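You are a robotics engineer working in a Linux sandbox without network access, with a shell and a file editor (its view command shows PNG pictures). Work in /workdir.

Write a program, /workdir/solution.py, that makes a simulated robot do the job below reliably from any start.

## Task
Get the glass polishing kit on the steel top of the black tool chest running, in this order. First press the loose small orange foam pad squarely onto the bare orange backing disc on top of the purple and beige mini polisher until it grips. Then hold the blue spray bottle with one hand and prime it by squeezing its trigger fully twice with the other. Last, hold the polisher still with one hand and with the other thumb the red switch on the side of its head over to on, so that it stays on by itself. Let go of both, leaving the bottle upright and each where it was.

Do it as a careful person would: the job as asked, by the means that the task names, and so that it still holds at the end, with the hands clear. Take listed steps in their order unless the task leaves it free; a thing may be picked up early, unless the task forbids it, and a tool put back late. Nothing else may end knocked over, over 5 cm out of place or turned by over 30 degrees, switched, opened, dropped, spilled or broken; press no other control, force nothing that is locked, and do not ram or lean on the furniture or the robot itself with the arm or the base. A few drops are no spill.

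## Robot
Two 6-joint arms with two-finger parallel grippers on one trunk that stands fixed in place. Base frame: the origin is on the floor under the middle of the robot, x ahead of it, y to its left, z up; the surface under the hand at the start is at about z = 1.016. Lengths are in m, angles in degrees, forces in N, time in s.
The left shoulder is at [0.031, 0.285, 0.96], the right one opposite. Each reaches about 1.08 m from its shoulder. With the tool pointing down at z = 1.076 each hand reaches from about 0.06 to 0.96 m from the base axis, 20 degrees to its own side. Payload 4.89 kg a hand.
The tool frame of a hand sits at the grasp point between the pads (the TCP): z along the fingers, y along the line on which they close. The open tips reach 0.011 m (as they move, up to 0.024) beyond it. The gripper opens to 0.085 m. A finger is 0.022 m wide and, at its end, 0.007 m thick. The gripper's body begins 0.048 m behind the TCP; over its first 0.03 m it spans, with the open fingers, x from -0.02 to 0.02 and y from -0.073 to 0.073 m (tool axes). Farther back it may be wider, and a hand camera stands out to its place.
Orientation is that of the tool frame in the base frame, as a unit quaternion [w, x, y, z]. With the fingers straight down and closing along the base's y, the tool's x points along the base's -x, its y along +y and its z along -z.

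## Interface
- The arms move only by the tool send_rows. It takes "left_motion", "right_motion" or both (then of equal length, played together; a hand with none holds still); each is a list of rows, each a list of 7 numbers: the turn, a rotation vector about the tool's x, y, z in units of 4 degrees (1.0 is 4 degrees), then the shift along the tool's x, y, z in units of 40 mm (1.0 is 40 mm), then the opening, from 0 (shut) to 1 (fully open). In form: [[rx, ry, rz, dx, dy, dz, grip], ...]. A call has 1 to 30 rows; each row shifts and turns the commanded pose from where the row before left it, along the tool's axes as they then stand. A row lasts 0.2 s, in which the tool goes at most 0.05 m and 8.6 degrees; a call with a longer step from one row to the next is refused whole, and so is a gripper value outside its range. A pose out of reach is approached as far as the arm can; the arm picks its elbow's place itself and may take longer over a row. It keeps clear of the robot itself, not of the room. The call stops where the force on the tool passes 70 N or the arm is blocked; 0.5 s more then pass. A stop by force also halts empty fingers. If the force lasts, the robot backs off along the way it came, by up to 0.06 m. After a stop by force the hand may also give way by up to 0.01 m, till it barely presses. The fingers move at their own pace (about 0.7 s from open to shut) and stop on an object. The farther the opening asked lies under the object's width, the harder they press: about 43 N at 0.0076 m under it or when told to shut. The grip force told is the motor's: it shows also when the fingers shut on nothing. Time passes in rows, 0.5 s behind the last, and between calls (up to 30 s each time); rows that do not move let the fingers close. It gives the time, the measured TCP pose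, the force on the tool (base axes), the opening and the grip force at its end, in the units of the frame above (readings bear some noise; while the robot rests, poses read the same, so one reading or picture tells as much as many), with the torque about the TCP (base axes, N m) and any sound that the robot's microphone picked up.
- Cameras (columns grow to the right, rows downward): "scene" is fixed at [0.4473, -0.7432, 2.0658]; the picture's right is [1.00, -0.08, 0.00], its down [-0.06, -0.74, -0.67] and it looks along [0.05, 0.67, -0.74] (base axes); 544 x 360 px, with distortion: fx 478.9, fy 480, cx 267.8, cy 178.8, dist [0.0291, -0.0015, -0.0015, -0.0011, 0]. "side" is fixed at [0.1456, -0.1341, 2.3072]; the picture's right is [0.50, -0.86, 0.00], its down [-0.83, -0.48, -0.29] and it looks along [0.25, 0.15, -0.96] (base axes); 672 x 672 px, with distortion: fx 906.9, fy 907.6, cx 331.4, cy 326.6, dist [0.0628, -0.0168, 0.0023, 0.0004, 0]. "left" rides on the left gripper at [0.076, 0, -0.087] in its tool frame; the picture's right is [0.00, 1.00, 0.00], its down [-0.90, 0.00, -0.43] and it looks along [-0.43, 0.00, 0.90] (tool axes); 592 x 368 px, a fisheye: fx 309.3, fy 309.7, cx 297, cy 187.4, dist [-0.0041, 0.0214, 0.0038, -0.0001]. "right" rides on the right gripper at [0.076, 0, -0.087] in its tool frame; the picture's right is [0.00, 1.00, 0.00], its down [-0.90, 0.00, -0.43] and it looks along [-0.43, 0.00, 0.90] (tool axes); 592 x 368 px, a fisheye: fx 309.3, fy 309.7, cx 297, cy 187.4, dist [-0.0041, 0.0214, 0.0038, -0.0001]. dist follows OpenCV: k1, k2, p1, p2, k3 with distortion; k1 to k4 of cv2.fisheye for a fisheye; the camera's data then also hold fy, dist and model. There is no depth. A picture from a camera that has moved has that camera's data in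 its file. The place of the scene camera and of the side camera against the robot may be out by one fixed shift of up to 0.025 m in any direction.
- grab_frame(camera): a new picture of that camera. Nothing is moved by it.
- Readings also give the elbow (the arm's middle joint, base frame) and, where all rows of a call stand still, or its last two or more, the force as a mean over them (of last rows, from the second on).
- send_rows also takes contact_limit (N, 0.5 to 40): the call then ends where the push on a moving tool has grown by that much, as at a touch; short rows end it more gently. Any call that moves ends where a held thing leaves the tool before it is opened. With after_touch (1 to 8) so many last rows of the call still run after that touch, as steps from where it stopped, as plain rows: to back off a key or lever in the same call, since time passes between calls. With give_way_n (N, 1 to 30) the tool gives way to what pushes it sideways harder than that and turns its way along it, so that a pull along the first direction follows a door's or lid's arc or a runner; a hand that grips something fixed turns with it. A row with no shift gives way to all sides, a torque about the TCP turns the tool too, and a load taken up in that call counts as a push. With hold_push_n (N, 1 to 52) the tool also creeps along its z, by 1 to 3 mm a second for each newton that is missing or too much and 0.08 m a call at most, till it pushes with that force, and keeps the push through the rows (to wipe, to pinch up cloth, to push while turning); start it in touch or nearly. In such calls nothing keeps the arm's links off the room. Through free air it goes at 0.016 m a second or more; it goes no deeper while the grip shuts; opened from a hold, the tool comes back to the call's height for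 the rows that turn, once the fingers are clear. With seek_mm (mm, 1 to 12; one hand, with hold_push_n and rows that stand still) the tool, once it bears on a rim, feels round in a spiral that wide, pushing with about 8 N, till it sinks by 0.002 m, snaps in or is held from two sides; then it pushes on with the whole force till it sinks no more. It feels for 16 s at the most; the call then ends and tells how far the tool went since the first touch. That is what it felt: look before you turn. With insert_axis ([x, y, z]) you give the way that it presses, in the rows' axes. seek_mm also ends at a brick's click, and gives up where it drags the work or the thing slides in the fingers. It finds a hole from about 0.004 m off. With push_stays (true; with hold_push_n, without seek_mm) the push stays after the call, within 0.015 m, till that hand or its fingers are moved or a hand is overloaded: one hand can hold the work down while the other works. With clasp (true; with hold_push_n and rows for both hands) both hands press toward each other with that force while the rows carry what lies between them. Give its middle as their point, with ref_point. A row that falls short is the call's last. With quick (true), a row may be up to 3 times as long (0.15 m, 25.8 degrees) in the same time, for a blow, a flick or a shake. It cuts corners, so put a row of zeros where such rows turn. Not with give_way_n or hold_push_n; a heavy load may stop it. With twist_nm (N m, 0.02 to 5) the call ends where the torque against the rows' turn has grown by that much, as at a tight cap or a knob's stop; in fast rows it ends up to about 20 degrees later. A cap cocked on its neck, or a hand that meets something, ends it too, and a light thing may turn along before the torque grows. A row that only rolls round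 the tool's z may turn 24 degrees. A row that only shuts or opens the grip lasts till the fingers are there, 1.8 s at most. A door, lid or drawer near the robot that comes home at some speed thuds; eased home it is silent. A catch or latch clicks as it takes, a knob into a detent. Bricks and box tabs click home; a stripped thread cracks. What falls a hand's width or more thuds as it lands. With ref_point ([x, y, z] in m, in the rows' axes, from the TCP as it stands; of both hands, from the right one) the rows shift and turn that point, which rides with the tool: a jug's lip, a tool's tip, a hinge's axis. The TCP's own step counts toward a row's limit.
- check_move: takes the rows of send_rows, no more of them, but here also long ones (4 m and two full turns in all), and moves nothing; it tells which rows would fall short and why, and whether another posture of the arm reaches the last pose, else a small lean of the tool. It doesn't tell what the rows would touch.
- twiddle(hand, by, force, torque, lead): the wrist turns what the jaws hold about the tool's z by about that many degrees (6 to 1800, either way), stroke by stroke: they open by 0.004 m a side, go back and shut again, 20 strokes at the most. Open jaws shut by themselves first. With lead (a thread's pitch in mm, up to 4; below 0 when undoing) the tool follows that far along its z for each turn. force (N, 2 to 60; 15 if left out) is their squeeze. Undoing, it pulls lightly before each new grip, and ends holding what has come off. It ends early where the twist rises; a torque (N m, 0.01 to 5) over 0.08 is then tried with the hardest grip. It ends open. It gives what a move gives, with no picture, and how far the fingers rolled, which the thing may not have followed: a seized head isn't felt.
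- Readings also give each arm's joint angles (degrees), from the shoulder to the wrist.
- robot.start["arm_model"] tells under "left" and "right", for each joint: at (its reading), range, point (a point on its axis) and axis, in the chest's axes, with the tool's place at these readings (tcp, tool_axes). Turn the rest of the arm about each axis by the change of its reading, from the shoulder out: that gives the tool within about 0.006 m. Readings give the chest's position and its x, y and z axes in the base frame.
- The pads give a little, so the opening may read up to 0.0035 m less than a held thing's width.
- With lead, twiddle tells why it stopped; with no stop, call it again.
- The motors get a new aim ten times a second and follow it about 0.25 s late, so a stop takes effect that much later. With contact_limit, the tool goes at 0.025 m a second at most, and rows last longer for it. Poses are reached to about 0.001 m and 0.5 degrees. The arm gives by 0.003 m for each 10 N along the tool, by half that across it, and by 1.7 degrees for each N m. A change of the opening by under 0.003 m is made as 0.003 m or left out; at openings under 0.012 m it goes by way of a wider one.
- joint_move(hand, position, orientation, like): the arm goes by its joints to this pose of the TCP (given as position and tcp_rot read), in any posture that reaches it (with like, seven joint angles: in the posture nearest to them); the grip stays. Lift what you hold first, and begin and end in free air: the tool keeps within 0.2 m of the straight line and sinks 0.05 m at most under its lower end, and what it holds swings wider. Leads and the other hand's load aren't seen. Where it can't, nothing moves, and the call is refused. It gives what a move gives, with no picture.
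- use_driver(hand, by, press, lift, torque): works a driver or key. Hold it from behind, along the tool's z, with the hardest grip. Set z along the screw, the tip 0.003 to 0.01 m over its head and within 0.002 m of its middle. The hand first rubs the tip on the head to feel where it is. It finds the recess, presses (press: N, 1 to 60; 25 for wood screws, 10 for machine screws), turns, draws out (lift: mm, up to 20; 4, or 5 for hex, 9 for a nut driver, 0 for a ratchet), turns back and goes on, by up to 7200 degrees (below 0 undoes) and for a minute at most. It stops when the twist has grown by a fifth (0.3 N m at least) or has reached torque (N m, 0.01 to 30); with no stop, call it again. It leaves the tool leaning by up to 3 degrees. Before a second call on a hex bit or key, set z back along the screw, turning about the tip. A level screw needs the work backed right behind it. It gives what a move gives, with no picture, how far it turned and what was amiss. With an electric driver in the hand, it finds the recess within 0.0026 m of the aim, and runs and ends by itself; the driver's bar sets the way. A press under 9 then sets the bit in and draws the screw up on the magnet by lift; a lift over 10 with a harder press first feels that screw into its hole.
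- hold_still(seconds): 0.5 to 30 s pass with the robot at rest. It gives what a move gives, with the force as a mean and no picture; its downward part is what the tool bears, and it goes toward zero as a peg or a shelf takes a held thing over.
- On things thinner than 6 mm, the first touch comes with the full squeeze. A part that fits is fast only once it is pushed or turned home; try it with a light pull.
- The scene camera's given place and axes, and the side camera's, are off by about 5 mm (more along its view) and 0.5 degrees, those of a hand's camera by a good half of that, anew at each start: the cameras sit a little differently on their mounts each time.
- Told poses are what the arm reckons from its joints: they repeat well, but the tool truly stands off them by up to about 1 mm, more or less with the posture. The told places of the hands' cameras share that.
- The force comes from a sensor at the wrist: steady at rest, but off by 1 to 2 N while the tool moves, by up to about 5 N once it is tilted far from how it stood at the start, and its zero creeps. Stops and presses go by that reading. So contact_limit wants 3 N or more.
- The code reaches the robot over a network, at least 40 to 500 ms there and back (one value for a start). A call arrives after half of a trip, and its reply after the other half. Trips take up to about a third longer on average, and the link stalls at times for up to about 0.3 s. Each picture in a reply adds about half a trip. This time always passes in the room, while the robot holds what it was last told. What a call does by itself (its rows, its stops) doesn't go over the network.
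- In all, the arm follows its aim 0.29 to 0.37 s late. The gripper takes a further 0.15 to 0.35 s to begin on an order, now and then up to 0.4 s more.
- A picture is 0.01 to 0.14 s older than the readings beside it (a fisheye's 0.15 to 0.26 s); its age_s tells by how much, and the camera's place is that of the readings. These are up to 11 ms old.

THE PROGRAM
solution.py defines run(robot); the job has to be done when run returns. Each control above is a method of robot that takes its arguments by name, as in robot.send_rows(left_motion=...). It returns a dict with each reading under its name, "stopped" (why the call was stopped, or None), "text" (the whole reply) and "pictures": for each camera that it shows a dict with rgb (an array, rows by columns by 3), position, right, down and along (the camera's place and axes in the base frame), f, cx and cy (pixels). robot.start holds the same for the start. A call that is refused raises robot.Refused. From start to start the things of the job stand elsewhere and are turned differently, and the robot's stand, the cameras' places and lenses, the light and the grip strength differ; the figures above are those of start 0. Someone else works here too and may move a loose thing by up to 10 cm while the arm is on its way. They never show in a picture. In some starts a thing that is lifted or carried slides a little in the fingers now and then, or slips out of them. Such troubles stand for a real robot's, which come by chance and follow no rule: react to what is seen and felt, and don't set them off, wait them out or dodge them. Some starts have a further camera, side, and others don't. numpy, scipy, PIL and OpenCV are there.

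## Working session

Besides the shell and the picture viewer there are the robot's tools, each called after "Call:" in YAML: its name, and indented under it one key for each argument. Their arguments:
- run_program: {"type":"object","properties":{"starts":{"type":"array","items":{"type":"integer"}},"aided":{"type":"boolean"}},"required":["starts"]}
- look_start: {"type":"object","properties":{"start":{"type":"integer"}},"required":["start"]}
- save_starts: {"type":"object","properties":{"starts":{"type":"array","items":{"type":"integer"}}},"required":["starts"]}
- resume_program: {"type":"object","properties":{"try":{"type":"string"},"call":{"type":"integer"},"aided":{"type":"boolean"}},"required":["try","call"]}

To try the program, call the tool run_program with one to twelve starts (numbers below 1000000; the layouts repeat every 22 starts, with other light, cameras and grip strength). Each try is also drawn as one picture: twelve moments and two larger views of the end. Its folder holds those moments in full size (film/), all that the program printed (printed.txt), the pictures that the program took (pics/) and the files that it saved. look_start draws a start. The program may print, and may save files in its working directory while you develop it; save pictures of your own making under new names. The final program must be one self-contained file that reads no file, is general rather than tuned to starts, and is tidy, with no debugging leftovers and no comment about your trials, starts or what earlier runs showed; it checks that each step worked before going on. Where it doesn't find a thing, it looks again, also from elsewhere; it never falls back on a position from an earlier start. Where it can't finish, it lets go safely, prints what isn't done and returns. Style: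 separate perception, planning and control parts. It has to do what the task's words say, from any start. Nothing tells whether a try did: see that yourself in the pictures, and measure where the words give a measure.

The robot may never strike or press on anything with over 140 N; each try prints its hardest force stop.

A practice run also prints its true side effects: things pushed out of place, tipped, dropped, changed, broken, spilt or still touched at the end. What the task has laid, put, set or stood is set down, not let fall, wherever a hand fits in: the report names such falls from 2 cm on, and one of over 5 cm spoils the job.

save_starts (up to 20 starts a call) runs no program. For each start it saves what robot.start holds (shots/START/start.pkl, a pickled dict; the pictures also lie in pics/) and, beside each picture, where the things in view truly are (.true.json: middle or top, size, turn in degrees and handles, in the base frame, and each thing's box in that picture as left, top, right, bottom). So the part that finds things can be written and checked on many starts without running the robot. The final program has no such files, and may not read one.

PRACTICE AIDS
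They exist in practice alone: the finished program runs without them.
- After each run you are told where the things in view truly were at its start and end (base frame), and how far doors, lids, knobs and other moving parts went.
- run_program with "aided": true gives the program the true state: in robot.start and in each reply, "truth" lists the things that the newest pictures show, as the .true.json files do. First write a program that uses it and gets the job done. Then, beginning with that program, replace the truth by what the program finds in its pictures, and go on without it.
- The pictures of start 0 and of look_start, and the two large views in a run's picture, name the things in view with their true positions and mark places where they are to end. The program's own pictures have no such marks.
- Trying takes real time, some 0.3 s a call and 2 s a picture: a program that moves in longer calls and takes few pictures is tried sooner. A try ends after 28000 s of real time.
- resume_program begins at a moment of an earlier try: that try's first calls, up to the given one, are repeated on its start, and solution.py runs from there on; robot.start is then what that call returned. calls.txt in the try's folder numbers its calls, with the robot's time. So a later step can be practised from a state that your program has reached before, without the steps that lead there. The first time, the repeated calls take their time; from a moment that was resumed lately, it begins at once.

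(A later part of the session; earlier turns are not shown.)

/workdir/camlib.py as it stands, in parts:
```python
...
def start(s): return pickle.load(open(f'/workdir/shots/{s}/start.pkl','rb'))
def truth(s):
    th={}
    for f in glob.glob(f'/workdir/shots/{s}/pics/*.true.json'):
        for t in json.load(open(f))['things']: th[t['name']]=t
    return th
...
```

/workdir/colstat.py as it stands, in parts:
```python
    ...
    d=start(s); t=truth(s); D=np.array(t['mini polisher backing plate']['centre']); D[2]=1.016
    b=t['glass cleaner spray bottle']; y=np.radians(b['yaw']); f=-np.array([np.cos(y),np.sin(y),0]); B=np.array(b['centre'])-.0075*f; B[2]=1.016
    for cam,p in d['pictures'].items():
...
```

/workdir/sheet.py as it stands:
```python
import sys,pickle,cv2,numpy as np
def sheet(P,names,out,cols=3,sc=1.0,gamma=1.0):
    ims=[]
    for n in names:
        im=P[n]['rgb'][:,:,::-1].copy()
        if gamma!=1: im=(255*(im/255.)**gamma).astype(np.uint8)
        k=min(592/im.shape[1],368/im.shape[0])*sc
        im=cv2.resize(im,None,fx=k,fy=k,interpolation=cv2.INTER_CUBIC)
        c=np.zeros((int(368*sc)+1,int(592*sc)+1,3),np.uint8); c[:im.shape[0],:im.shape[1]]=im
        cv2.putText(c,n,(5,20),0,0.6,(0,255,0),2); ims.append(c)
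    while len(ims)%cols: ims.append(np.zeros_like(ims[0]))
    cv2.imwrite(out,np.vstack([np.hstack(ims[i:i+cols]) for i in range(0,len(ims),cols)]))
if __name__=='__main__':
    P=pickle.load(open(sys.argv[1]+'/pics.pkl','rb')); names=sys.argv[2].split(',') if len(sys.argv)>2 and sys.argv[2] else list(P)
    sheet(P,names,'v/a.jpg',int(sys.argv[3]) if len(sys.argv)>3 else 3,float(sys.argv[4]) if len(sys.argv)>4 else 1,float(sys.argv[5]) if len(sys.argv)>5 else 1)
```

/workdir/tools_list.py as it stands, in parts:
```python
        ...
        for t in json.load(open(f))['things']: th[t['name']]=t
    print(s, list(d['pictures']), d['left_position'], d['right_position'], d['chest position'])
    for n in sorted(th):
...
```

```bash
cd /workdir && cat solution.py | head -150; ls runs/*; cat runs/004_start0/printed.txt | head -120
```

```text
import numpy as np, pickle, time
from scipy.spatial.transform import Rotation as Rot
np.set_printoptions(precision=4,suppress=True,linewidth=170)
def aim(az,dip,roll=0.):
    return (Rot.from_euler('ZY',[az,90+dip],degrees=True)*Rot.from_euler('Z',roll,degrees=True)).as_matrix()
class X:
    def __init__(s,robot):
        s.r=robot; s.last=robot.start; s.g={h:min(1.,robot.start[h+'_width']/0.085) for h in('left','right')}; s.pics={}
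    def pose(s,h):
        q=s.last[h+'_tcp_rot']; return np.array(s.last[h+'_position']),Rot.from_quat([*q[1:],q[0]]).as_matrix()
    def rows(s,h,p,R,g,step,n=None):
        p0,R0=s.pose(h); R=R0 if R is None else R; p=np.array(p,float); rv=Rot.from_matrix(R0.T@R).as_rotvec()
        n=n or int(max(np.linalg.norm(p-p0)/step,np.degrees(np.linalg.norm(rv))/8))+1
        out=[];Rk=R0
        for k in range(n):
            out.append([*(np.degrees(rv/n)/4),*(Rk.T@(p-p0)/n/.04),g]); Rk=Rk@Rot.from_rotvec(rv/n).as_matrix()
        return [[float(v) for v in r] for r in out]
    def move(s,h,p,R=None,g=None,step=.04,**kw):
        if g is not None: s.g[h]=g
        rows=s.rows(h,p,R,s.g[h],step)
        for i in range(0,len(rows),30):
            s.last=s.r.send_rows(**{h+'_motion':rows[i:i+30]},**kw)
            if s.last['stopped']: break
        s.rep(h,p,R); return s.last
    def rep(s,h,p=None,R=None):
        p1,R1=s.pose(h); L=s.last
        print('t%.1f'%L['time_s'],h,p1,'err',None if p is None else p1-p,None if R is None else round(np.degrees(Rot.from_matrix(R.T@R1).magnitude()),2),'F',L[h+'_force'],'T',L[h+'_torque'],'w',L[h+'_width'],L[h+'_finger_force'],'stop',L['stopped'],'pics',list(L.get('pictures',{})),{k:v for k,v in L.items() if 'sound' in k})
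    def grip(s,h,g):
        s.g[h]=g; s.last=s.r.send_rows(**{h+'_motion':[[0,0,0,0,0,0,g]]}); s.rep(h); return s.last
    def look(s,cam,name):
        o=s.r.grab_frame(camera=cam); p=dict(o['pictures'][cam]); p['state']={k:v for k,v in s.last.items() if k not in('pictures','arm_model')}; p['truth']=o.get('truth'); s.pics[name]=p
        pickle.dump(s.pics,open('pics.pkl','wb')); return o
    def true(s,name,o=None):
        T=(o or s.last)['truth']
        T=T['things'] if isinstance(T,dict) and 'things' in T else T
        for t in T:
            if t['name']==name: return t
T0=1.016
def run(robot):
    x=X(robot); x.g['right']=.058/.085
    D=aim(0,90); disc=np.array([.6,-.07,T0])
    def rel(dz,n=1,**kw):
        x.last=robot.send_rows(right_motion=[[0,0,0,0,0,-dz/.04/n,x.g['right']]]*n+([] if kw else [[0,0,0,0,0,0,x.g['right']]]*2),**kw); x.rep('right'); print('     ',dz,x.true('small cutting pad')['centre'],x.true('small cutting pad')['foot_top_z'],x.true('mini polisher backing plate')['centre'],[l for l in x.last['text'].split('\n') if 'heard' in l])
        return x.last['right_force'][2]
    rel(-.012,12,contact_limit=3)
    x.grip('right',1.); x.move('right',disc+(0,0,.155),D); x.look('right','placed')
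    for F in (12,20,30):
        x.move('right',disc+(0,0,.155),D); x.grip('right',0.); x.move('right',disc+(0,0,.149),D)
        rel(-.02,16,contact_limit=F); rel(0)
        if F==12: x.look('right','press')
        rel(.02); x.grip('right',1.); x.move('right',disc+(0,0,.123),D); x.move('right',disc+(0,0,.123),D); x.grip('right',.064/.085); f0=rel(0)
        for i in range(4):
            f=rel(.001)
            if f<-3: break
        rel(-.001*(i+1)); x.grip('right',1.)
        if f<-2: print('ATTACHED',F); break
    x.move('right',disc+(0,0,.16),D); x.look('right','after')
    x.move('right',disc+(-.12,-.1,.2),aim(10,60))
    RH=Rot.from_euler('X',-10,degrees=True).as_matrix()@aim(-90,90); H=disc+(0,.084,.040); print(RH)
    x.move('left',H+(-.05,0.08,.29),RH)
    x.move('left',H-RH[:,2]*.11,RH); x.look('left','hold_hi')
    x.move('left',H,RH,step=.015); x.grip('left',.05/.085); x.look('right','hold'); x.look('scene','hold_s')
runs/003_start0:
calls.txt
film
film.png
pics
pics.pkl
printed.txt
solution.py

runs/004_start0:
calls.txt
film
film.png
pics
pics.pkl
printed.txt
solution.py

runs/005_start0:
calls.txt
film
film.png
pics
printed.txt
solution.py

runs/006_start0:
calls.txt
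film
film.png
pics
pics.pkl
printed.txt
solution.py
t1.2 left [0.4279 0.2039 1.3202] err [-0.0005  0.0003  0.0002] None F [0.0, 0.0, -0.1] T [0.0, 0.0, 0.01] w 0.0852 0.1 stop None pics [] {}
t3.1 left [0.3302 0.359  1.3196] err [ 0.0002 -0.001  -0.0004] None F [0.4, -0.6, 0.1] T [0.08, 0.05, 0.01] w 0.0852 0.2 stop None pics [] {}
t5.2 right [ 0.5798 -0.0694  1.1655] err [-0.0002  0.0006 -0.0005] 0.16 F [0.4, 0.0, 0.6] T [0.01, 0.05, -0.02] w 0.0852 0.1 stop None pics [] {}
t7.0 right [ 0.6305 -0.1602  1.1512] err [ 0.0005 -0.0002  0.0002] 0.26 F [-0.3, 0.0, 0.3] T [-0.01, -0.04, -0.01] w 0.0852 0.1 stop None pics [] {}
t8.7 right [ 0.7598 -0.2009  1.1066] err [-0.0002 -0.0009  0.0006] 0.23 F [-0.1, -0.1, 0.9] T [0.02, -0.01, 0.0] w 0.0852 0.1 stop None pics [] {}
{'name': 'small cutting pad', 'centre': [0.76, -0.2, 1.027], 'size': [0.077, 0.075, 0.023], 'yaw': -90.0, 'tilt': 0, 'foot_top_z': [1.016, 1.039]}
t10.5 right [ 0.76   -0.1998  1.0607] err [ 0.      0.0002 -0.0003] 0.11 F [0.0, -0.7, 0.9] T [0.12, -0.01, 0.03] w 0.0852 0.0 stop None pics [] {}
t12.4 right [ 0.7602 -0.2     1.036 ] err [0.0002 0.     0.    ] 0.11 F [0.1, 0.3, 1.1] T [-0.02, 0.01, 0.01] w 0.0852 0.1 stop None pics [] {}
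t14.2 right [ 0.76   -0.1999  1.0361] err None None F [-0.1, 0.1, 0.4] T [-0.01, -0.01, -0.01] w 0.0764 0.1 stop None pics [] {}
["right joints allow a turn about the tool's z of: [160.0, -180.0]"]
t15.7 right [ 0.7599 -0.1997  1.0367] err None None F [0.2, 0.0, 2.1] T [-0.01, 0.03, -0.02] w 0.072 1.1 stop None pics [] {}
["right joints allow a turn about the tool's z of: [160.0, -180.0]"]
t17.2 right [ 0.7598 -0.1996  1.0367] err None None F [0.0, 0.3, 3.2] T [-0.01, 0.01, -0.01] w 0.0688 2.8 stop None pics [] {}
["right joints allow a turn about the tool's z of: [160.0, -180.0]"]
t18.7 right [ 0.7597 -0.1997  1.0374] err None None F [0.2, -0.2, 4.0] T [0.0, 0.06, -0.01] w 0.0648 4.7 stop None pics [] {}
["right joints allow a turn about the tool's z of: [160.0, -180.0]"]
t20.9 right [ 0.7596 -0.1994  1.0356] err None None F [-0.4, -0.3, 0.8] T [0.05, -0.07, 0.01] w 0.06 5.6 stop None pics [] {}
["right joints allow a turn about the tool's z of: [160.0, -180.0]"]
{'name': 'small cutting pad', 'centre': [0.76, -0.2, 1.028], 'size': [0.077, 0.075, 0.023], 'yaw': -90.0, 'tilt': 0, 'foot_top_z': [1.016, 1.039]}
t22.8 right [ 0.7602 -0.2007  1.0565] err [ 0.0002 -0.0007  0.0005] 0.0 F [0.0, -0.5, -0.1] T [0.06, 0.01, -0.01] w 0.06 5.9 stop None pics [] {}
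t25.2 right [ 0.6699 -0.145   1.0561] err [-0.0001  0.      0.0001] 0.11 F [0.4, -0.8, 0.7] T [0.12, 0.06, 0.0] w 0.06 5.6 stop None pics [] {}
t27.1 right [ 0.6702 -0.145   1.1505] err [ 0.0002  0.     -0.0005] 0.0 F [-0.1, -0.8, 0.5] T [0.12, -0.01, -0.01] w 0.06 5.7 stop None pics [] {}
t28.8 right [ 0.6603 -0.0697  1.1515] err [0.0003 0.0003 0.0005] 0.23 F [0.0, -0.4, 0.2] T [0.07, -0.02, -0.02] w 0.06 5.5 stop None pics [] {}
{'name': 'small cutting pad', 'centre': [0.66, -0.07, 1.14], 'size': [0.077, 0.075, 0.023], 'yaw': -88.0, 'tilt': 0, 'foot_top_z': [1.128, 1.152]}
t30.8 right [ 0.5995 -0.0707  1.1432] err [-0.0005 -0.0007  0.0002] 0.23 F [0.2, -0.4, 0.5] T [0.04, 0.04, -0.01] w 0.06 5.5 stop None pics [] {}
{'name': 'small cutting pad', 'centre': [0.599, -0.071, 1.132], 'size': [0.077, 0.075, 0.023], 'yaw': -88.0, 'tilt': 0, 'foot_top_z': [1.12, 1.144]}
t32.3 right [ 0.5999 -0.0696  1.1377] err [-0.0001  0.0004  0.0007] 0.34 F [-0.3, -0.5, 2.3] T [-0.05, -0.03, -0.01] w 0.06 6.2 stop None pics [] {}
["right joints allow a turn about the tool's z of: [150.0, -190.0]"] {'name': 'small cutting pad', 'centre': [0.6, -0.07, 1.126], 'size': [0.077, 0.075, 0.023], 'yaw': -88.0, 'tilt': 0, 'foot_top_z': [1.114, 1.138]}
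t33.4 right [ 0.5998 -0.0696  1.1375] err [-0.0002  0.0004  0.0025] 0.26 F [-0.1, -0.6, 7.0] T [0.12, 0.03, 0.0] w 0.0604 6.6 stop None pics [] {}
["right joints allow a turn about the tool's z of: [150.0, -190.0]"] {'name': 'small cutting pad', 'centre': [0.6, -0.07, 1.126], 'size': [0.077, 0.075, 0.023], 'yaw': -88.0, 'tilt': 0, 'foot_top_z': [1.114, 1.138]}
t34.4 right [ 0.6003 -0.07    1.1358] err [0.0003 0.     0.0018] 0.11 F [-0.8, 1.6, 10.5] T [0.15, 0.07, 0.0] w 0.0604 8.4 stop None pics [] {}
["right joints allow a turn about the tool's z of: [150.0, -190.0]"] {'name': 'small cutting pad', 'centre': [0.6, -0.07, 1.126], 'size': [0.077, 0.075, 0.023], 'yaw': -88.0, 'tilt': 0, 'foot_top_z': [1.114, 1.137]}
t35.5 right [ 0.6002 -0.07    1.1326] err [ 0.0002  0.     -0.0004] 0.23 F [-0.2, -0.3, 9.9] T [0.03, -0.02, -0.01] w 0.06 8.0 stop None pics [] {}
["right joints allow a turn about the tool's z of: [150.0, -190.0]"] {'name': 'small cutting pad', 'centre': [0.6, -0.07, 1.126], 'size': [0.077, 0.075, 0.023], 'yaw': -88.0, 'tilt': 0, 'foot_top_z': [1.114, 1.137]}
t36.6 right [ 0.6    -0.0704  1.1316] err [ 0.     -0.0004 -0.0004] 0.26 F [0.7, 1.1, 10.7] T [0.05, 0.0, 0.01] w 0.0604 7.7 stop None pics [] {}
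["right joints allow a turn about the tool's z of: [150.0, -190.0]"] {'name': 'small cutting pad', 'centre': [0.6, -0.07, 1.126], 'size': [0.077, 0.075, 0.023], 'yaw': -88.0, 'tilt': 0, 'foot_top_z': [1.114, 1.138]}
t38.7 right [ 0.6    -0.0703  1.1332] err [ 0.     -0.0003  0.0022] 0.23 F [-0.4, -0.6, 15.2] T [0.02, 0.12, -0.01] w 0.0536 19.3 stop None pics [] {}
["right joints allow a turn about the tool's z of: [150.0, -190.0]"] {'name': 'small cutting pad', 'centre': [0.6, -0.071, 1.126], 'size': [0.077, 0.075, 0.023], 'yaw': -87.0, 'tilt': 0, 'foot_top_z': [1.115, 1.138]}
t40.5 right [ 0.5995 -0.0702  1.1319] err [-0.0005 -0.0002  0.0019] 0.11 F [0.9, -0.9, 18.7] T [0.0, 0.18, 0.0] w 0.0583 17.5 stop None pics [] {}
["right joints allow a turn about the tool's z of: [150.0, -190.0]"] {'name': 'small cutting pad', 'centre': [0.6, -0.07, 1.126], 'size': [0.077, 0.075, 0.023], 'yaw': -87.0, 'tilt': 0, 'foot_top_z': [1.115, 1.138]}
t42.3 right [ 0.5996 -0.0699  1.132 ] err [-0.0004  0.0001  0.003 ] 0.0 F [-3.0, -1.0, 25.0] T [0.0, 0.04, -0.01] w 0.058 9.1 stop None pics [] {}
["right joints allow a turn about the tool's z of: [150.0, -190.0]"] {'name': 'small cutting pad', 'centre': [0.6, -0.07, 1.126], 'size': [0.077, 0.075, 0.023], 'yaw': -87.0, 'tilt': 0, 'foot_top_z': [1.114, 1.137]}
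t43.3 right [ 0.5996 -0.0699  1.1318] err [-0.0004  0.0001  0.0038] 0.11 F [-3.0, -0.6, 31.9] T [-0.04, 0.12, -0.01] w 0.0588 11.2 stop None pics [] {}
["right joints allow a turn about the tool's z of: [150.0, -190.0]"] {'name': 'small cutting pad', 'centre': [0.6, -0.07, 1.126], 'size': [0.077, 0.075, 0.023], 'yaw': -87.0, 'tilt': 0, 'foot_top_z': [1.114, 1.137]}
t44.8 right [ 0.5996 -0.0698  1.1319] err [-0.0004  0.0002 -0.0011] 0.11 F [-3.0, -0.8, 30.3] T [-0.01, 0.08, 0.01] w 0.0583 10.9 stop None pics [] {}
["right joints allow a turn about the tool's z of: [150.0, -190.0]"] {'name': 'small cutting pad', 'centre': [0.6, -0.07, 1.126], 'size': [0.077, 0.075, 0.023], 'yaw': -87.0, 'tilt': 0, 'foot_top_z': [1.114, 1.137]}
t45.9 right [ 0.5997 -0.0699  1.132 ] err [-0.0003  0.0001 -0.003 ] 0.11 F [-6.0, -1.0, 24.4] T [0.0, 0.07, -0.01] w 0.058 9.0 stop None pics [] {}
["right joints allow a turn about the tool's z of: [150.0, -190.0]"] {'name': 'small cutting pad', 'centre': [0.6, -0.07, 1.126], 'size': [0.077, 0.075, 0.023], 'yaw': -87.0, 'tilt': 0, 'foot_top_z': [1.114, 1.138]}
t47.0 right [ 0.5998 -0.07    1.1321] err [-0.0002  0.     -0.0039] 0.23 F [-6.1, -1.0, 15.8] T [0.06, 0.01, -0.02] w 0.058 8.4 stop None pics [] {}
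["right joints allow a turn about the tool's z of: [150.0, -190.0]"] {'name': 'small cutting pad', 'centre': [0.6, -0.07, 1.126], 'size': [0.077, 0.075, 0.023], 'yaw': -87.0, 'tilt': 0, 'foot_top_z': [1.115, 1.138]}
t48.1 right [ 0.6005 -0.07    1.1322] err [ 0.0005  0.     -0.0048] 0.46 F [-4.6, -0.4, 5.5] T [0.05, -0.02, 0.01] w 0.058 8.7 stop None pics [] {}
["right joints allow a turn about the tool's z of: [150.0, -190.0]"] {'name': 'small cutting pad', 'centre': [0.601, -0.07, 1.126], 'size': [0.077, 0.075, 0.023], 'yaw': -87.0, 'tilt': 0, 'foot_top_z': [1.115, 1.138]}
t50.2 right [ 0.6004 -0.07    1.1323] err None None F [-0.1, 0.0, 0.1] T [0.01, -0.02, -0.01] w 0.0852 0.1 stop None pics [] {}
t51.7 right [ 0.6013 -0.07    1.1734] err [ 0.0013  0.     -0.0026] 0.16 F [-0.1, -0.3, 0.7] T [0.05, 0.0, 0.0] w 0.0848 0.1 stop None pics [] {}
{'name': 'small cutting pad', 'centre': [0.6, -0.07, 1.126], 'size': [0.077, 0.075, 0.023], 'yaw': -87.0, 'tilt': 0, 'foot_top_z': [1.115, 1.138]}
t54.0 right [ 0.4799 -0.1702  1.236 ] err [-0.0001 -0.0002  0.    ] 0.32 F [1.9, 1.4, 1.4] T [-0.19, 0.37, -0.06] w 0.0852 0.1 stop None pics [] {}
t56.9 left [0.3924 0.3382 1.2234] err [0.0003 0.0008 0.0004] 0.08 F [-0.9, -0.2, 0.1] T [0.07, -0.05, 0.09] w 0.0852 0.1 stop None pics [] {}
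t58.7 left [0.4228 0.3066 1.1481] err [ 0.0001 -0.0001  0.0001] 0.23 F [-1.0, -0.3, -0.1] T [0.06, -0.06, 0.11] w 0.0852 0.1 stop None pics [] {}
t61.2 left [0.4721 0.2575 1.1081] err [ 0.0004 -0.0003  0.0001] 0.25 F [-0.9, -0.6, -0.3] T [0.05, -0.08, 0.12] w 0.0852 0.1 stop None pics [] {}
t63.0 left [0.472  0.2577 1.1082] err None None F [-1.2, -0.5, 0.0] T [0.07, -0.07, 0.15] w 0.0744 0.0 stop None pics [] {}
t64.5 left [0.472  0.2576 1.1083] err None None F [-1.4, -0.8, 0.9] T [0.07, -0.06, 0.14] w 0.0691 36.3 stop None pics [] {}
t67.8 right [0.346  0.1656 1.2154] err [-0.      0.      0.0012] 0.33 F [1.1, -0.1, 2.3] T [-0.15, 0.32, 0.1] w 0.0 34.8 stop None pics [] {}
t69.9 right [0.3916 0.1979 1.1837] err [ 0.0005  0.0008 -0.0005] 0.25 F [1.1, -1.0, 2.6] T [-0.14, 0.37, 0.18] w 0.0 34.7 stop None pics [] {}
t71.6 right [0.4072 0.2083 1.1841] err [-0.0003 -0.0003 -0.0001] 0.29 F [1.2, -0.8, 2.8] T [-0.14, 0.4, 0.16] w 0.0 34.9 stop None pics [] {}
0.055 ["right joints allow a turn about the tool's z of: [160.0, -180.0]"] {'name': 'spray trigger', 'centre': [0.44, 0.231, 1.192], 'handles': [[0.438, 0.229, 1.182]], 'moves': 'turns', 'axis': [0.58, -0.82, 0.0], 'pivot': [0.447, 0.236, 1.216], 'now': -0.0, 'shut_open': [0.0, 18.0]} [-0.7, -0.9, 0.3] [0.472, 0.2576, 1.1083]
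t72.7 right [0.4121 0.2114 1.1842] err [ 0.0005 -0.0001  0.    ] 0.43 F [1.0, 0.0, 2.4] T [-0.17, 0.33, 0.08] w 0.0 34.8 stop None pics [] {}
0.05 ["right joints allow a turn about the tool's z of: [160.0, -180.0]"] {'name': 'spray trigger', 'centre': [0.44, 0.231, 1.192], 'handles': [[0.438, 0.229, 1.182]], 'moves': 'turns', 'axis': [0.58, -0.82, 0.0], 'pivot': [0.447, 0.236, 1.216], 'now': -0.0, 'shut_open': [0.0, 18.0]} [-0.8, -1.3, 0.7] [0.472, 0.2576, 1.1083]
t73.8 right [0.4134 0.2133 1.1844] err [-0.0006  0.0001  0.0002] 0.43 F [0.9, 0.0, 2.1] T [-0.15, 0.32, 0.07] w 0.0 35.0 stop None pics [] {}
0.047 ["right joints allow a turn about the tool's z of: [160.0, -180.0]"] {'name': 'spray trigger', 'centre': [0.44, 0.231, 1.192], 'handles': [[0.438, 0.229, 1.182]], 'moves': 'turns', 'axis': [0.58, -0.82, 0.0], 'pivot': [0.447, 0.236, 1.216], 'now': -0.0, 'shut_open': [0.0, 18.0]} [-1.4, -0.8, 0.3] [0.472, 0.2576, 1.1083]
t74.8 right [0.415  0.2144 1.1848] err [-0.0015 -0.0005  0.0006] 0.51 F [-2.5, -2.6, 2.6] T [-0.18, 0.37, 0.15] w 0.0 33.0 stop None pics [] {}
0.044 ["right joints allow a turn about the tool's z of: [160.0, -180.0]"] {'name': 'spray trigger', 'centre': [0.442, 0.232, 1.192], 'handles': [[0.439, 0.23, 1.183]], 'moves': 'turns', 'axis': [0.58, -0.82, 0.0], 'pivot': [0.448, 0.236, 1.216], 'now': 0.8, 'shut_open': [0.0, 18.0]} [1.7, 0.9, 1.2] [0.4726, 0.2579, 1.1085]
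t75.9 right [0.4179 0.2163 1.1842] err [-0.001  -0.0003  0.    ] 0.53 F [-4.3, -3.4, 2.2] T [-0.16, 0.32, 0.14] w 0.0 32.8 stop None pics [] {}
0.041 ["right joints allow a turn about the tool's z of: [160.0, -180.0]"] {'name': 'spray trigger', 'centre': [0.444, 0.233, 1.192], 'handles': [[0.442, 0.232, 1.182]], 'moves': 'turns', 'axis': [0.58, -0.82, 0.0], 'pivot': [0.449, 0.237, 1.217], 'now': 5.7, 'shut_open': [0.0, 18.0]} [3.1, 2.4, 1.9] [0.4729, 0.2583, 1.1087]
t77.0 right [0.4213 0.2185 1.1836] err [-0.0001  0.0001 -0.0006] 0.4 F [-6.3, -3.9, 2.3] T [-0.15, 0.34, 0.14] w 0.0 32.5 stop None pics [] {}
0.038 ["right joints allow a turn about the tool's z of: [160.0, -180.0]", 'heard: click'] {'name': 'spray trigger', 'centre': [0.447, 0.235, 1.192], 'handles': [[0.446, 0.234, 1.182]], 'moves': 'turns', 'axis': [0.58, -0.81, 0.0], 'pivot': [0.45, 0.237, 1.217], 'now': 11.2, 'shut_open': [0.0, 18.0]} [5.6, 2.5, 3.2] [0.4732, 0.2584, 1.1089]
t78.1 right [0.4231 0.2204 1.1835] err [-0.0007  0.0003 -0.0007] 0.69 F [-7.2, -5.3, 2.0] T [-0.15, 0.34, 0.14] w 0.0 33.0 stop None pics [] {}
0.035 ["right joints allow a turn about the tool's z of: [160.0, -180.0]"] {'name': 'spray trigger', 'centre': [0.449, 0.236, 1.192], 'handles': [[0.448, 0.236, 1.182]], 'moves': 'turns', 'axis': [0.58, -0.81, 0.0], 'pivot': [0.45, 0.237, 1.217], 'now': 14.7, 'shut_open': [0.0, 18.0]} [6.9, 4.0, 3.7] [0.4735, 0.2586, 1.1086]
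t79.2 right [0.4259 0.2209 1.1834] err [ 0.0004 -0.0003 -0.0008] 0.25 F [-8.4, -5.4, 2.3] T [-0.15, 0.4, 0.21] w 0.0 32.6 stop None pics [] {}
0.033 ["right joints allow a turn about the tool's z of: [160.0, -180.0]"] {'name': 'spray trigger', 'centre': [0.451, 0.237, 1.192], 'handles': [[0.45, 0.237, 1.182]], 'moves': 'turns', 'axis': [0.58, -0.81, -0.01], 'pivot': [0.451, 0.237, 1.217], 'now': 17.9, 'shut_open': [0.0, 18.0]} [8.8, 3.3, 4.4] [0.4739, 0.2585, 1.1087]
t80.3 right [0.4267 0.2219 1.1837] err [-0.0004 -0.0005 -0.0005] 0.29 F [-9.4, -7.9, 0.4] T [-0.17, 0.45, 0.23] w 0.0 32.8 stop None pics [] {}
0.031 ["right joints allow a turn about the tool's z of: [160.0, -180.0]"] {'name': 'spray trigger', 'centre': [0.451, 0.238, 1.192], 'handles': [[0.451, 0.238, 1.182]], 'moves': 'turns', 'axis': [0.58, -0.81, 0.0], 'pivot': [0.452, 0.238, 1.218], 'now': 18.0, 'shut_open': [0.0, 18.0]} [10.1, 5.7, 5.2] [0.4744, 0.2592, 1.1092]
t81.4 right [0.4277 0.2229 1.1841] err [-0.0011 -0.0006 -0.0001] 0.35 F [-11.6, -9.3, 0.7] T [-0.24, 0.4, 0.09] w 0.0 32.9 stop None pics [] {}
0.029 ["right joints allow a turn about the tool's z of: [160.0, -180.0]"] {'name': 'spray trigger', 'centre': [0.452, 0.239, 1.193], 'handles': [[0.452, 0.238, 1.183]], 'moves': 'turns', 'axis': [0.58, -0.81, 0.0], 'pivot': [0.453, 0.239, 1.218], 'now': 18.0, 'shut_open': [0.0, 18.0]} [12.8, 7.9, 5.1] [0.4749, 0.2596, 1.1093]
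t82.5 right [0.4294 0.2237 1.1852] err [-0.001 -0.001  0.001] 0.25 F [-15.0, -11.4, 1.0] T [-0.13, 0.38, 0.14] w 0.0 33.4 stop None pics [] {}
0.027 ["right joints allow a turn about the tool's z of: [160.0, -180.0]"] {'name': 'spray trigger', 'centre': [0.454, 0.24, 1.194], 'handles': [[0.454, 0.24, 1.184]], 'moves': 'turns', 'axis': [0.58, -0.81, 0.0], 'pivot': [0.455, 0.241, 1.219], 'now': 18.0, 'shut_open': [0.0, 18.0]} [16.3, 10.4, 6.0] [0.4757, 0.2597, 1.1089]
t85.5 right [0.4079 0.2074 1.1848] err [0.0062 0.0028 0.0006] 0.53 F [1.6, -0.2, 2.2] T [-0.14, 0.35, 0.14] w 0.0 34.8 stop None pics [] {}
["right joints allow a turn about the tool's z of: [160.0, -180.0]"] {'name': 'spray trigger', 'centre': [0.441, 0.231, 1.192], 'handles': [[0.438, 0.229, 1.183]], 'moves': 'turns', 'axis': [0.58, -0.82, 0.0], 'pivot': [0.448, 0.236, 1.216], 'now': -0.0, 'shut_open': [0.0, 18.0]}
t88.2 right [0.4291 0.2242 1.1854] err [-0.0054 -0.0033  0.0012] 0.42 F [-13.2, -14.4, 2.2] T [-0.19, 0.33, 0.02] w 0.0 32.7 stop None pics [] {}
["right joints allow a turn about the tool's z of: [160.0, -180.0]", 'heard: click'] {'name': 'spray trigger', 'centre': [0.453, 0.241, 1.194], 'handles': [[0.453, 0.24, 1.184]], 'moves': 'turns', 'axis': [0.58, -0.81, 0.0], 'pivot': [0.455, 0.242, 1.219], 'now': 18.0, 'shut_open': [0.0, 18.0]}
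t89.9 right [0.4076 0.2078 1.183 ] err [ 0.0059  0.0032 -0.0012] 0.48 F [1.2, -0.4, 2.5] T [-0.16, 0.37, 0.13] w 0.0 34.9 stop None pics [] {}
["right joints allow a turn about the tool's z of: [160.0, -180.0]"] {'name': 'spray trigger', 'centre': [0.441, 0.231, 1.192], 'handles': [[0.438, 0.229, 1.183]], 'moves': 'turns', 'axis': [0.58, -0.82, 0.0], 'pivot': [0.448, 0.236, 1.216], 'now': -0.0, 'shut_open': [0.0, 18.0]}
t91.4 right [0.3457 0.166  1.2135] err [-0.0003  0.0004 -0.0007] 0.55 F [1.5, 0.1, 1.9] T [-0.11, 0.32, 0.11] w 0.0 34.6 stop None pics [] {}
t92.8 left [0.472  0.2578 1.1079] err None None F [-0.7, -0.4, 0.0] T [0.08, -0.04, 0.1] w 0.0848 0.0 stop None pics [] {}
t94.7 left [0.4222 0.3068 1.1478] err [-0.0005  0.0001 -0.0002] 0.35 F [-0.9, -0.7, -0.2] T [0.09, -0.08, 0.12] w 0.0848 0.0 stop None pics [] {}
t97.8 right [ 0.4688 -0.1506  1.1777] err [-0.0012 -0.0006  0.0017] 0.07 F [2.3, 0.9, 1.4] T [-0.13, 0.41, -0.02] w 0.0 34.3 stop None pics [] {}
t99.7 left [0.3917 0.3378 1.3327] err [-0.0004  0.0004 -0.0003] 0.21 F [0.2, -0.7, -0.4] T [0.05, -0.03, 0.02] w 0.0848 0.0 stop None pics [] {}
t102.6 left [0.4992 0.0637 1.3136] err [-0.0008 -0.0003  0.0016] 0.51 F [0.4, -0.1, 0.8] T [0.0, 0.08, 0.02] w 0.0848 0.1 stop None pics [] {}
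t104.5 left [0.5996 0.0138 1.181 ] err [-0.0004 -0.0002 -0.001 ] 0.36 F [-0.4, -1.1, -0.1] T [0.14, -0.09, 0.01] w 0.0848 0.2 stop None pics [] {}
t106.5 left [0.5999 0.0147 1.1121] err [-0.0001  0.0007  0.0001] 0.3 F [0.5, -0.6, 0.8] T [0.08, 0.07, 0.01] w 0.0848 0.1 stop None pics [] {}
t109.2 left [0.6    0.0132 1.0534] err [ 0.     -0.0008  0.0014] 0.6 F [-0.1, 0.0, 3.7] T [-0.19, 0.03, -0.02] w 0.0848 0.1 stop None pics [] {}
t110.6 left [0.6    0.013  1.0534] err None None F [-0.5, 0.9, 4.5] T [-0.29, 0.02, -0.07] w 0.0701 0.1 stop None pics [] {}
t112.1 left [0.6    0.0134 1.0534] err None None F [-0.1, -0.2, 0.3] T [-0.43, 0.28, 0.02] w 0.0616 42.7 stop None pics [] {}
t114.2 right [ 0.4913 -0.0777  1.0809] err [ 0.0001 -0.0006  0.0005] 0.27 F [2.1, 0.2, 1.9] T [-0.04, 0.41, 0.04] w 0.0 34.2 stop None pics [] {}
t116.4 right [ 0.5196 -0.0771  1.0593] err [ 0.0004  0.     -0.0011] 0.21 F [2.2, 0.6, 1.9] T [-0.1, 0.41, 0.01] w 0.0 34.9 stop None pics [] {}
t118.5 right [ 0.5283 -0.077   1.0607] err [0.0001 0.0001 0.0003] 0.21 F [1.9, 1.1, 1.1] T [-0.13, 0.31, -0.04] w 0.0 34.4 stop None pics [] {}
0.003 ["right joints allow a turn about the tool's z of: [160.0, -180.0]"] {'name': 'mini polisher switch', 'centre': [0.559, -0.07, 1.046], 'handles': [[0.555, -0.078, 1.046]], 'moves': 'turns', 'axis': [0.0, 0.0, 1.0], 'pivot': [0.561, -0.07, 1.046], 'now': -7.0, 'shut_open': [-7.0, 7.0]} [1.3, 0.2, 0.9]
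t119.6 right [ 0.5299 -0.0772  1.0608] err [-0.0003 -0.0001  0.0004] 0.16 F [1.7, 0.6, 0.9] T [-0.09, 0.28, -0.01] w 0.0 35.1 stop None pics [] {}
0.001 ["right joints allow a turn about the tool's z of: [160.0, -180.0]"] {'name': 'mini polisher switch', 'centre': [0.559, -0.07, 1.046], 'handles': [[0.555, -0.078, 1.046]], 'moves': 'turns', 'axis': [0.0, 0.0, 1.0], 'pivot': [0.561, -0.07, 1.046], 'now': -7.0, 'shut_open': [-7.0, 7.0]} [-5.4, -0.2, 7.3]
t120.7 right [ 0.5308 -0.0772  1.0599] err [-0.0004 -0.0001 -0.0005] 0.16 F [1.9, 0.8, 1.7] T [-0.13, 0.4, 0.01] w 0.0 33.9 stop None pics [] {}
0 ["right joints allow a turn about the tool's z of: [160.0, -180.0]"] {'name': 'mini polisher switch', 'centre': [0.559, -0.07, 1.046], 'handles': [[0.555, -0.078, 1.046]], 'moves': 'turns', 'axis': [0.0, 0.0, 1.0], 'pivot': [0.561, -0.07, 1.046], 'now': -7.0, 'shut_open': [-7.0, 7.0]} [3.3, -0.1, 2.8]
t121.8 right [ 0.5326 -0.0775  1.0601] err [ 0.0004 -0.0004 -0.0003] 0.16 F [0.3, 0.5, 1.3] T [-0.08, 0.52, 0.03] w 0.0 34.6 stop None pics [] {}
-0.001 ["right joints allow a turn about the tool's z of: [160.0, -180.0]"] {'name': 'mini polisher switch', 'centre': [0.559, -0.07, 1.046], 'handles': [[0.555, -0.078, 1.046]], 'moves': 'turns', 'axis': [0.0, 0.0, 1.0], 'pivot': [0.561, -0.07, 1.046], 'now': -6.3, 'shut_open': [-7.0, 7.0]} [5.2, -0.9, 0.1]
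t122.9 right [ 0.5332 -0.0764  1.0612] err [0.     0.0007 0.0008] 0.36 F [-0.2, 0.7, 1.6] T [-0.1, 0.38, -0.01] w 0.0 34.9 stop None pics [] {}
-0.002 ["right joints allow a turn about the tool's z of: [160.0, -180.0]"] {'name': 'mini polisher switch', 'centre': [0.56, -0.07, 1.046], 'handles': [[0.556, -0.078, 1.046]], 'moves': 'turns', 'axis': [0.0, 0.0, 1.0], 'pivot': [0.562, -0.07, 1.046], 'now': -6.1, 'shut_open': [-7.0, 7.0]} [5.2, -1.8, 1.1]
t124.0 right [ 0.5337 -0.0778  1.0603] err [-0.0005 -0.0007 -0.0001] 0.43 F [1.8, 0.6, 1.6] T [-0.1, 0.36, -0.01] w 0.0 34.9 stop None pics [] {}
-0.003 ["right joints allow a turn about the tool's z of: [160.0, -180.0]", 'heard: click'] {'name': 'mini polisher switch', 'centre': [0.559, -0.071, 1.046], 'handles': [[0.558, -0.079, 1.046]], 'moves': 'turns', 'axis': [0.0, 0.0, 1.0], 'pivot': [0.561, -0.07, 1.046], 'now': 7.0, 'shut_open': [-7.0, 7.0]} [-4.8, 1.9, 4.7]
t125.1 right [ 0.535  -0.077   1.0604] err [-0.0002  0.0001  0.    ] 0.38 F [-4.5, -1.0, 3.1] T [-0.12, 0.43, -0.02] w 0.0 34.3 stop None pics [] {}
-0.004 ["right joints allow a turn about the tool's z of: [160.0, -180.0]"] {'name': 'mini polisher switch', 'centre': [0.56, -0.071, 1.046], 'handles': [[0.558, -0.08, 1.046]], 'moves': 'turns', 'axis': [0.0, 0.0, 1.0], 'pivot': [0.562, -0.071, 1.046], 'now': 7.0, 'shut_open': [-7.0, 7.0]} [-0.4, 0.9, 7.2]
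t126.1 right [ 0.5362 -0.077   1.0603] err [ 0.      0.0001 -0.0001] 0.47 F [-0.7, 1.0, 2.1] T [-0.1, 0.4, 0.01] w 0.0 34.6 stop None pics [] {}
-0.005 ["right joints allow a turn about the tool's z of: [160.0, -180.0]"] {'name': 'mini polisher switch', 'centre': [0.561, -0.071, 1.046], 'handles': [[0.56, -0.08, 1.046]], 'moves': 'turns', 'axis': [0.0, 0.0, 1.0], 'pivot': [0.563, -0.071, 1.046], 'now': 7.0, 'shut_open': [-7.0, 7.0]} [-0.5, 0.4, 5.6]
```

View /workdir/runs/004_start0/film.png

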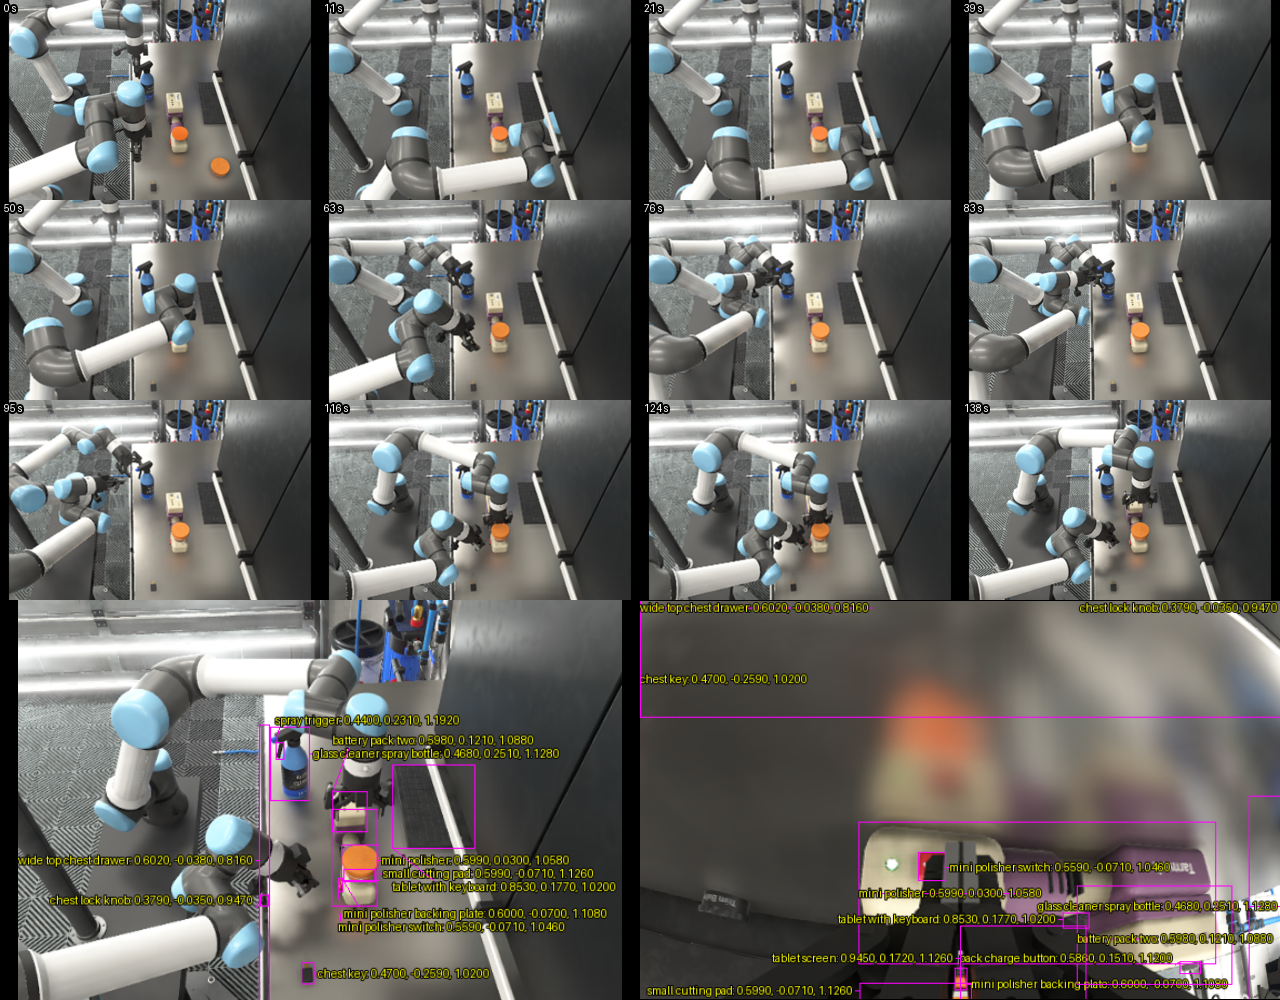

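```bash
cd /workdir && python3 -c "
import pickle
for r in ('003_start0','004_start0','006_start0'):
    P=pickle.load(open(f'runs/{r}/pics.pkl','rb')); print(r,list(P))
" ; python3 sheet.py runs/004_start0 "" 3 1 0.8; python3 - <<'E'
from camlib import *
np.set_printoptions(precision=3,suppress=True,linewidth=200)
for s in range(22):
    t=truth(s); d=start(s); D=np.array(t['mini polisher backing plate']['centre']); b=t['glass cleaner spray bottle']
    print(s,D,np.array(b['centre'])[:2]-D[:2],b['yaw'],np.array(d['left_position']),np.array(d['right_position']),np.array(d['pictures']['scene']['position']),np.array(d['pictures']['side']['position']))
print(json.dumps(truth(0),indent=0)[:5000].replace('\n',''))
E
```

```text
003_start0 ['disc_a', 'disc_b', 'disc_c', 'sw_a', 'sw_b', 'sw_c', 'sw_d', 'sw_d_scene', 'sw_d_side', 'cab_a', 'cab_b', 'cab_c', 'bot_a', 'bot_b', 'bot_c', 'bot_d', 'hand_a', 'hand_b', 'hand_c']
004_start0 ['disc', 'pad_hi', 'pad_lo', 'pad_in', 'pad_grip', 'pad_lift', 'carry', 'over', 'pressed', 'placed', 'bot_far', 'bot_pre', 'bot_in', 'bot_grip', 'trig_far', 'trig_pre', 'trig_in', 'trig_in_l', 'trig_scene', 'bot_after', 'hold_hi', 'hold_pre', 'hold', 'sw_far', 'sw_pre', 'sw_scene', 'sw_side', 'sw_after', 'end']
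006_start0 ['placed', 'press', 'after', 'hold_hi', 'hold', 'hold_s']
0 [ 0.6   -0.07   1.108] [-0.132  0.321] 35.0 [0.428 0.204 1.256] [ 0.419 -0.222  1.256] [ 0.447 -0.743  2.066] [ 0.146 -0.134  2.307]
1 [ 0.7   -0.07   1.108] [0.035 0.431] 92.0 [0.428 0.204 1.255] [ 0.352 -0.165  1.309] [ 0.391 -0.474  1.787] [0.338 0.117 2.013]
2 [ 0.65  -0.02   1.108] [-0.098  0.3  ] 105.0 [0.352 0.162 1.335] [ 0.434 -0.191  1.255] [0.017 0.796 1.899] [ 0.522 -0.004  1.997]
3 [ 0.65  -0.12   1.108] [-0.145  0.276] 50.0 [0.382 0.065 1.321] [ 0.406 -0.245  1.283] [0.696 0.655 1.624] [ 0.47  -0.477  2.276]
4 [ 0.6   -0.07   1.108] [-0.168  0.235] 107.0 [0.436 0.184 1.256] [ 0.355 -0.156  1.31 ] [ 0.576 -0.462  1.859] [0.252 0.041 1.99 ]
5 [ 0.6   -0.07   1.108] [-0.131  0.272] 47.0 [0.374 0.104 1.29 ] [ 0.352 -0.163  1.341] [0.549 0.68  1.674] [ 0.564 -0.43   2.268]
6 [ 0.7   -0.02   1.108] [-0.107  0.232] 65.0 [0.358 0.149 1.315] [ 0.351 -0.165  1.308] [ 0.577 -0.501  1.759] [0.181 0.108 2.257]
7 [ 0.65  -0.12   1.108] [-0.061  0.384] 89.0 [0.374 0.104 1.256] [ 0.339 -0.191  1.319] [ 0.514 -0.619  1.718] [0.11  0.151 2.292]
8 [ 0.65  -0.12   1.108] [-0.113  0.299] 80.0 [0.373 0.109 1.319] [ 0.316 -0.225  1.357] [ 0.584 -0.498  1.851] [ 0.246 -0.278  2.294]
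9 [ 0.65  -0.07   1.108] [-0.039  0.425] 89.0 [0.363 0.136 1.32 ] [ 0.413 -0.233  1.256] [0.47  0.797 1.616] [ 0.341 -0.024  2.005]
10 [ 0.65  -0.12   1.108] [-0.137  0.336] 57.0 [0.367 0.126 1.256] [ 0.353 -0.162  1.286] [ 0.576 -0.632  1.726] [ 0.278 -0.141  1.982]
11 [ 0.6   -0.07   1.108] [-0.171  0.298] 93.0 [0.363 0.139 1.322] [ 0.334 -0.197  1.312] [ 0.426 -0.651  1.66 ] [ 0.448 -0.105  2.025]
12 [ 0.65  -0.12   1.108] [-0.032  0.428] 76.0 [0.377 0.087 1.255] [ 0.485 -0.282  1.256] [0.36  0.71  1.656] [ 0.451 -0.202  2.002]
13 [ 0.7   -0.07   1.108] [-0.099  0.198] 102.0 [0.434 0.191 1.256] [ 0.4   -0.255  1.288] [ 0.5   -0.479  1.817] [0.549 0.079 1.963]
14 [ 0.7   -0.07   1.108] [-0.092  0.2  ] 100.0 [0.374 0.104 1.256] [ 0.333 -0.2    1.304] [ 0.438 -0.671  1.585] [ 0.307 -0.049  1.933]
15 [ 0.7   -0.12   1.108] [-0.116  0.341] 72.0 [0.374 0.103 1.321] [ 0.427 -0.205  1.256] [0.38  0.597 1.739] [ 0.617 -0.098  2.026]
16 [ 0.6   -0.02   1.108] [-0.132  0.3  ] 55.0 [0.36  0.145 1.333] [ 0.369 -0.121  1.326] [0.438 0.73  1.709] [0.469 0.013 2.021]
17 [ 0.65  -0.07   1.108] [-0.063  0.339] 78.0 [0.352 0.164 1.322] [ 0.421 -0.219  1.256] [0.144 0.885 1.891] [ 0.559 -0.245  1.963]
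18 [ 0.7   -0.07   1.108] [-0.049  0.353] 99.0 [0.373 0.105 1.308] [ 0.351 -0.164  1.304] [ 0.66  -0.439  1.852] [0.463 0.127 2.016]
19 [ 0.65  -0.07   1.108] [-0.135  0.331] 82.0 [0.371 0.113 1.256] [ 0.435 -0.189  1.257] [ 0.6   -0.545  1.769] [ 0.498 -0.03   2.03 ]
20 [ 0.65  -0.07   1.108] [-0.136  0.258] 48.0 [0.436 0.187 1.256] [ 0.484 -0.282  1.256] [0.594 0.653 1.605] [ 0.523 -0.304  1.944]
21 [ 0.6   -0.07   1.108] [0.03  0.394] 104.0 [0.369 0.121 1.257] [ 0.348 -0.171  1.325] [ 0.358 -0.482  1.798] [0.438 0.086 2.042]
{"mini polisher backing plate": {"name": "mini polisher backing plate","centre": [0.6,-0.07,1.108],"moves": "turns","axis": [0.0,0.0,1.0],"pivot": [0.6,-0.07,1.101],"now": 0.0,"shut_open": [0.0,360.0],"box": [57,258,108,308]},"glass cleaner spray bottle": {"name": "glass cleaner spray bottle","centre": [0.468,0.251,1.128],"size": [0.085,0.07,0.224],"yaw": 35.0,"tilt": 0,"foot_top_z": [1.016,1.24],"box": [308,133,418,347]},"spray trigger": {"name": "spray trigger","centre": [0.44,0.231,1.192],"handles": [[0.437,0.229,1.182]],"moves": "turns","axis": [0.57,-0.82,0.0],"pivot": [0.446,0.235,1.216],"now": -0.0,"shut_open": [0.0,18.0],"box": [320,180,357,229]},"mini polisher": {"name": "mini polisher","centre": [0.6,0.03,1.058],"size": [0.291,0.076,0.084],"yaw": -90.0,"tilt": 0,"foot_top_z": [1.016,1.1],"handles": [[0.6,-0.008,1.047]],"box": [67,221,275,297]},"mini polisher switch": {"name": "mini polisher switch","centre": [0.559,-0.07,1.046],"handles": [[0.555,-0.078,1.046]],"moves": "turns","axis": [0.0,0.0,1.0],"pivot": [0.561,-0.07,1.046],"now": -7.0,"shut_open": [-7.0,7.0],"box": [84,224,105,236]},"pack charge button": {"name": "pack charge button","centre": [0.588,0.151,1.12],"handles": [[0.588,0.151,1.123]],"moves": "slides","axis": [0.0,0.0,-1.0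],"now": -0.0,"shut_open": [0.0,0.003],"box": [235,294,251,307]},"chest key": {"name": "chest key","centre": [0.47,-0.259,1.02],"size": [0.008,0.024,0.043],"yaw": -90.0,"tilt": 90,"foot_top_z": [1.016,1.024],"box": [-6,158,13,174]},"battery pack two": {"name": "battery pack two","centre": [0.6,0.121,1.088],"size": [0.104,0.074,0.056],"yaw": -90.0,"tilt": 0,"foot_top_z": [1.06,1.116],"box": [175,247,270,325]},"mini polisher speed dial": {"name": "mini polisher speed dial","centre": [0.6,0.191,1.038],"handles": [[0.6,0.194,1.038]],"moves": "turns","axis": [0.0,-1.0,0.0],"pivot": [0.6,0.176,1.038],"now": 0.0,"shut_open": [0.0,135.0],"box": [273,251,292,271]},"chest lock knob": {"name": "chest lock knob","centre": [0.379,-0.035,0.947],"handles": [[0.376,-0.035,0.947]],"moves": "turns","axis": [1.0,0.0,0.0],"pivot": [0.394,-0.035,0.947],"now": 0.0,"shut_open": [0.0,90.0],"box": [115,75,134,94]},"small cutting pad": {"name": "small cutting pad","centre": [0.76,-0.2,1.027],"size": [0.077,0.075,0.023],"yaw": -90.0,"tilt": 0,"foot_top_z": [1.016,1.039],"box": [62,293,100,313]}}
```

View /workdir/v/a.jpg

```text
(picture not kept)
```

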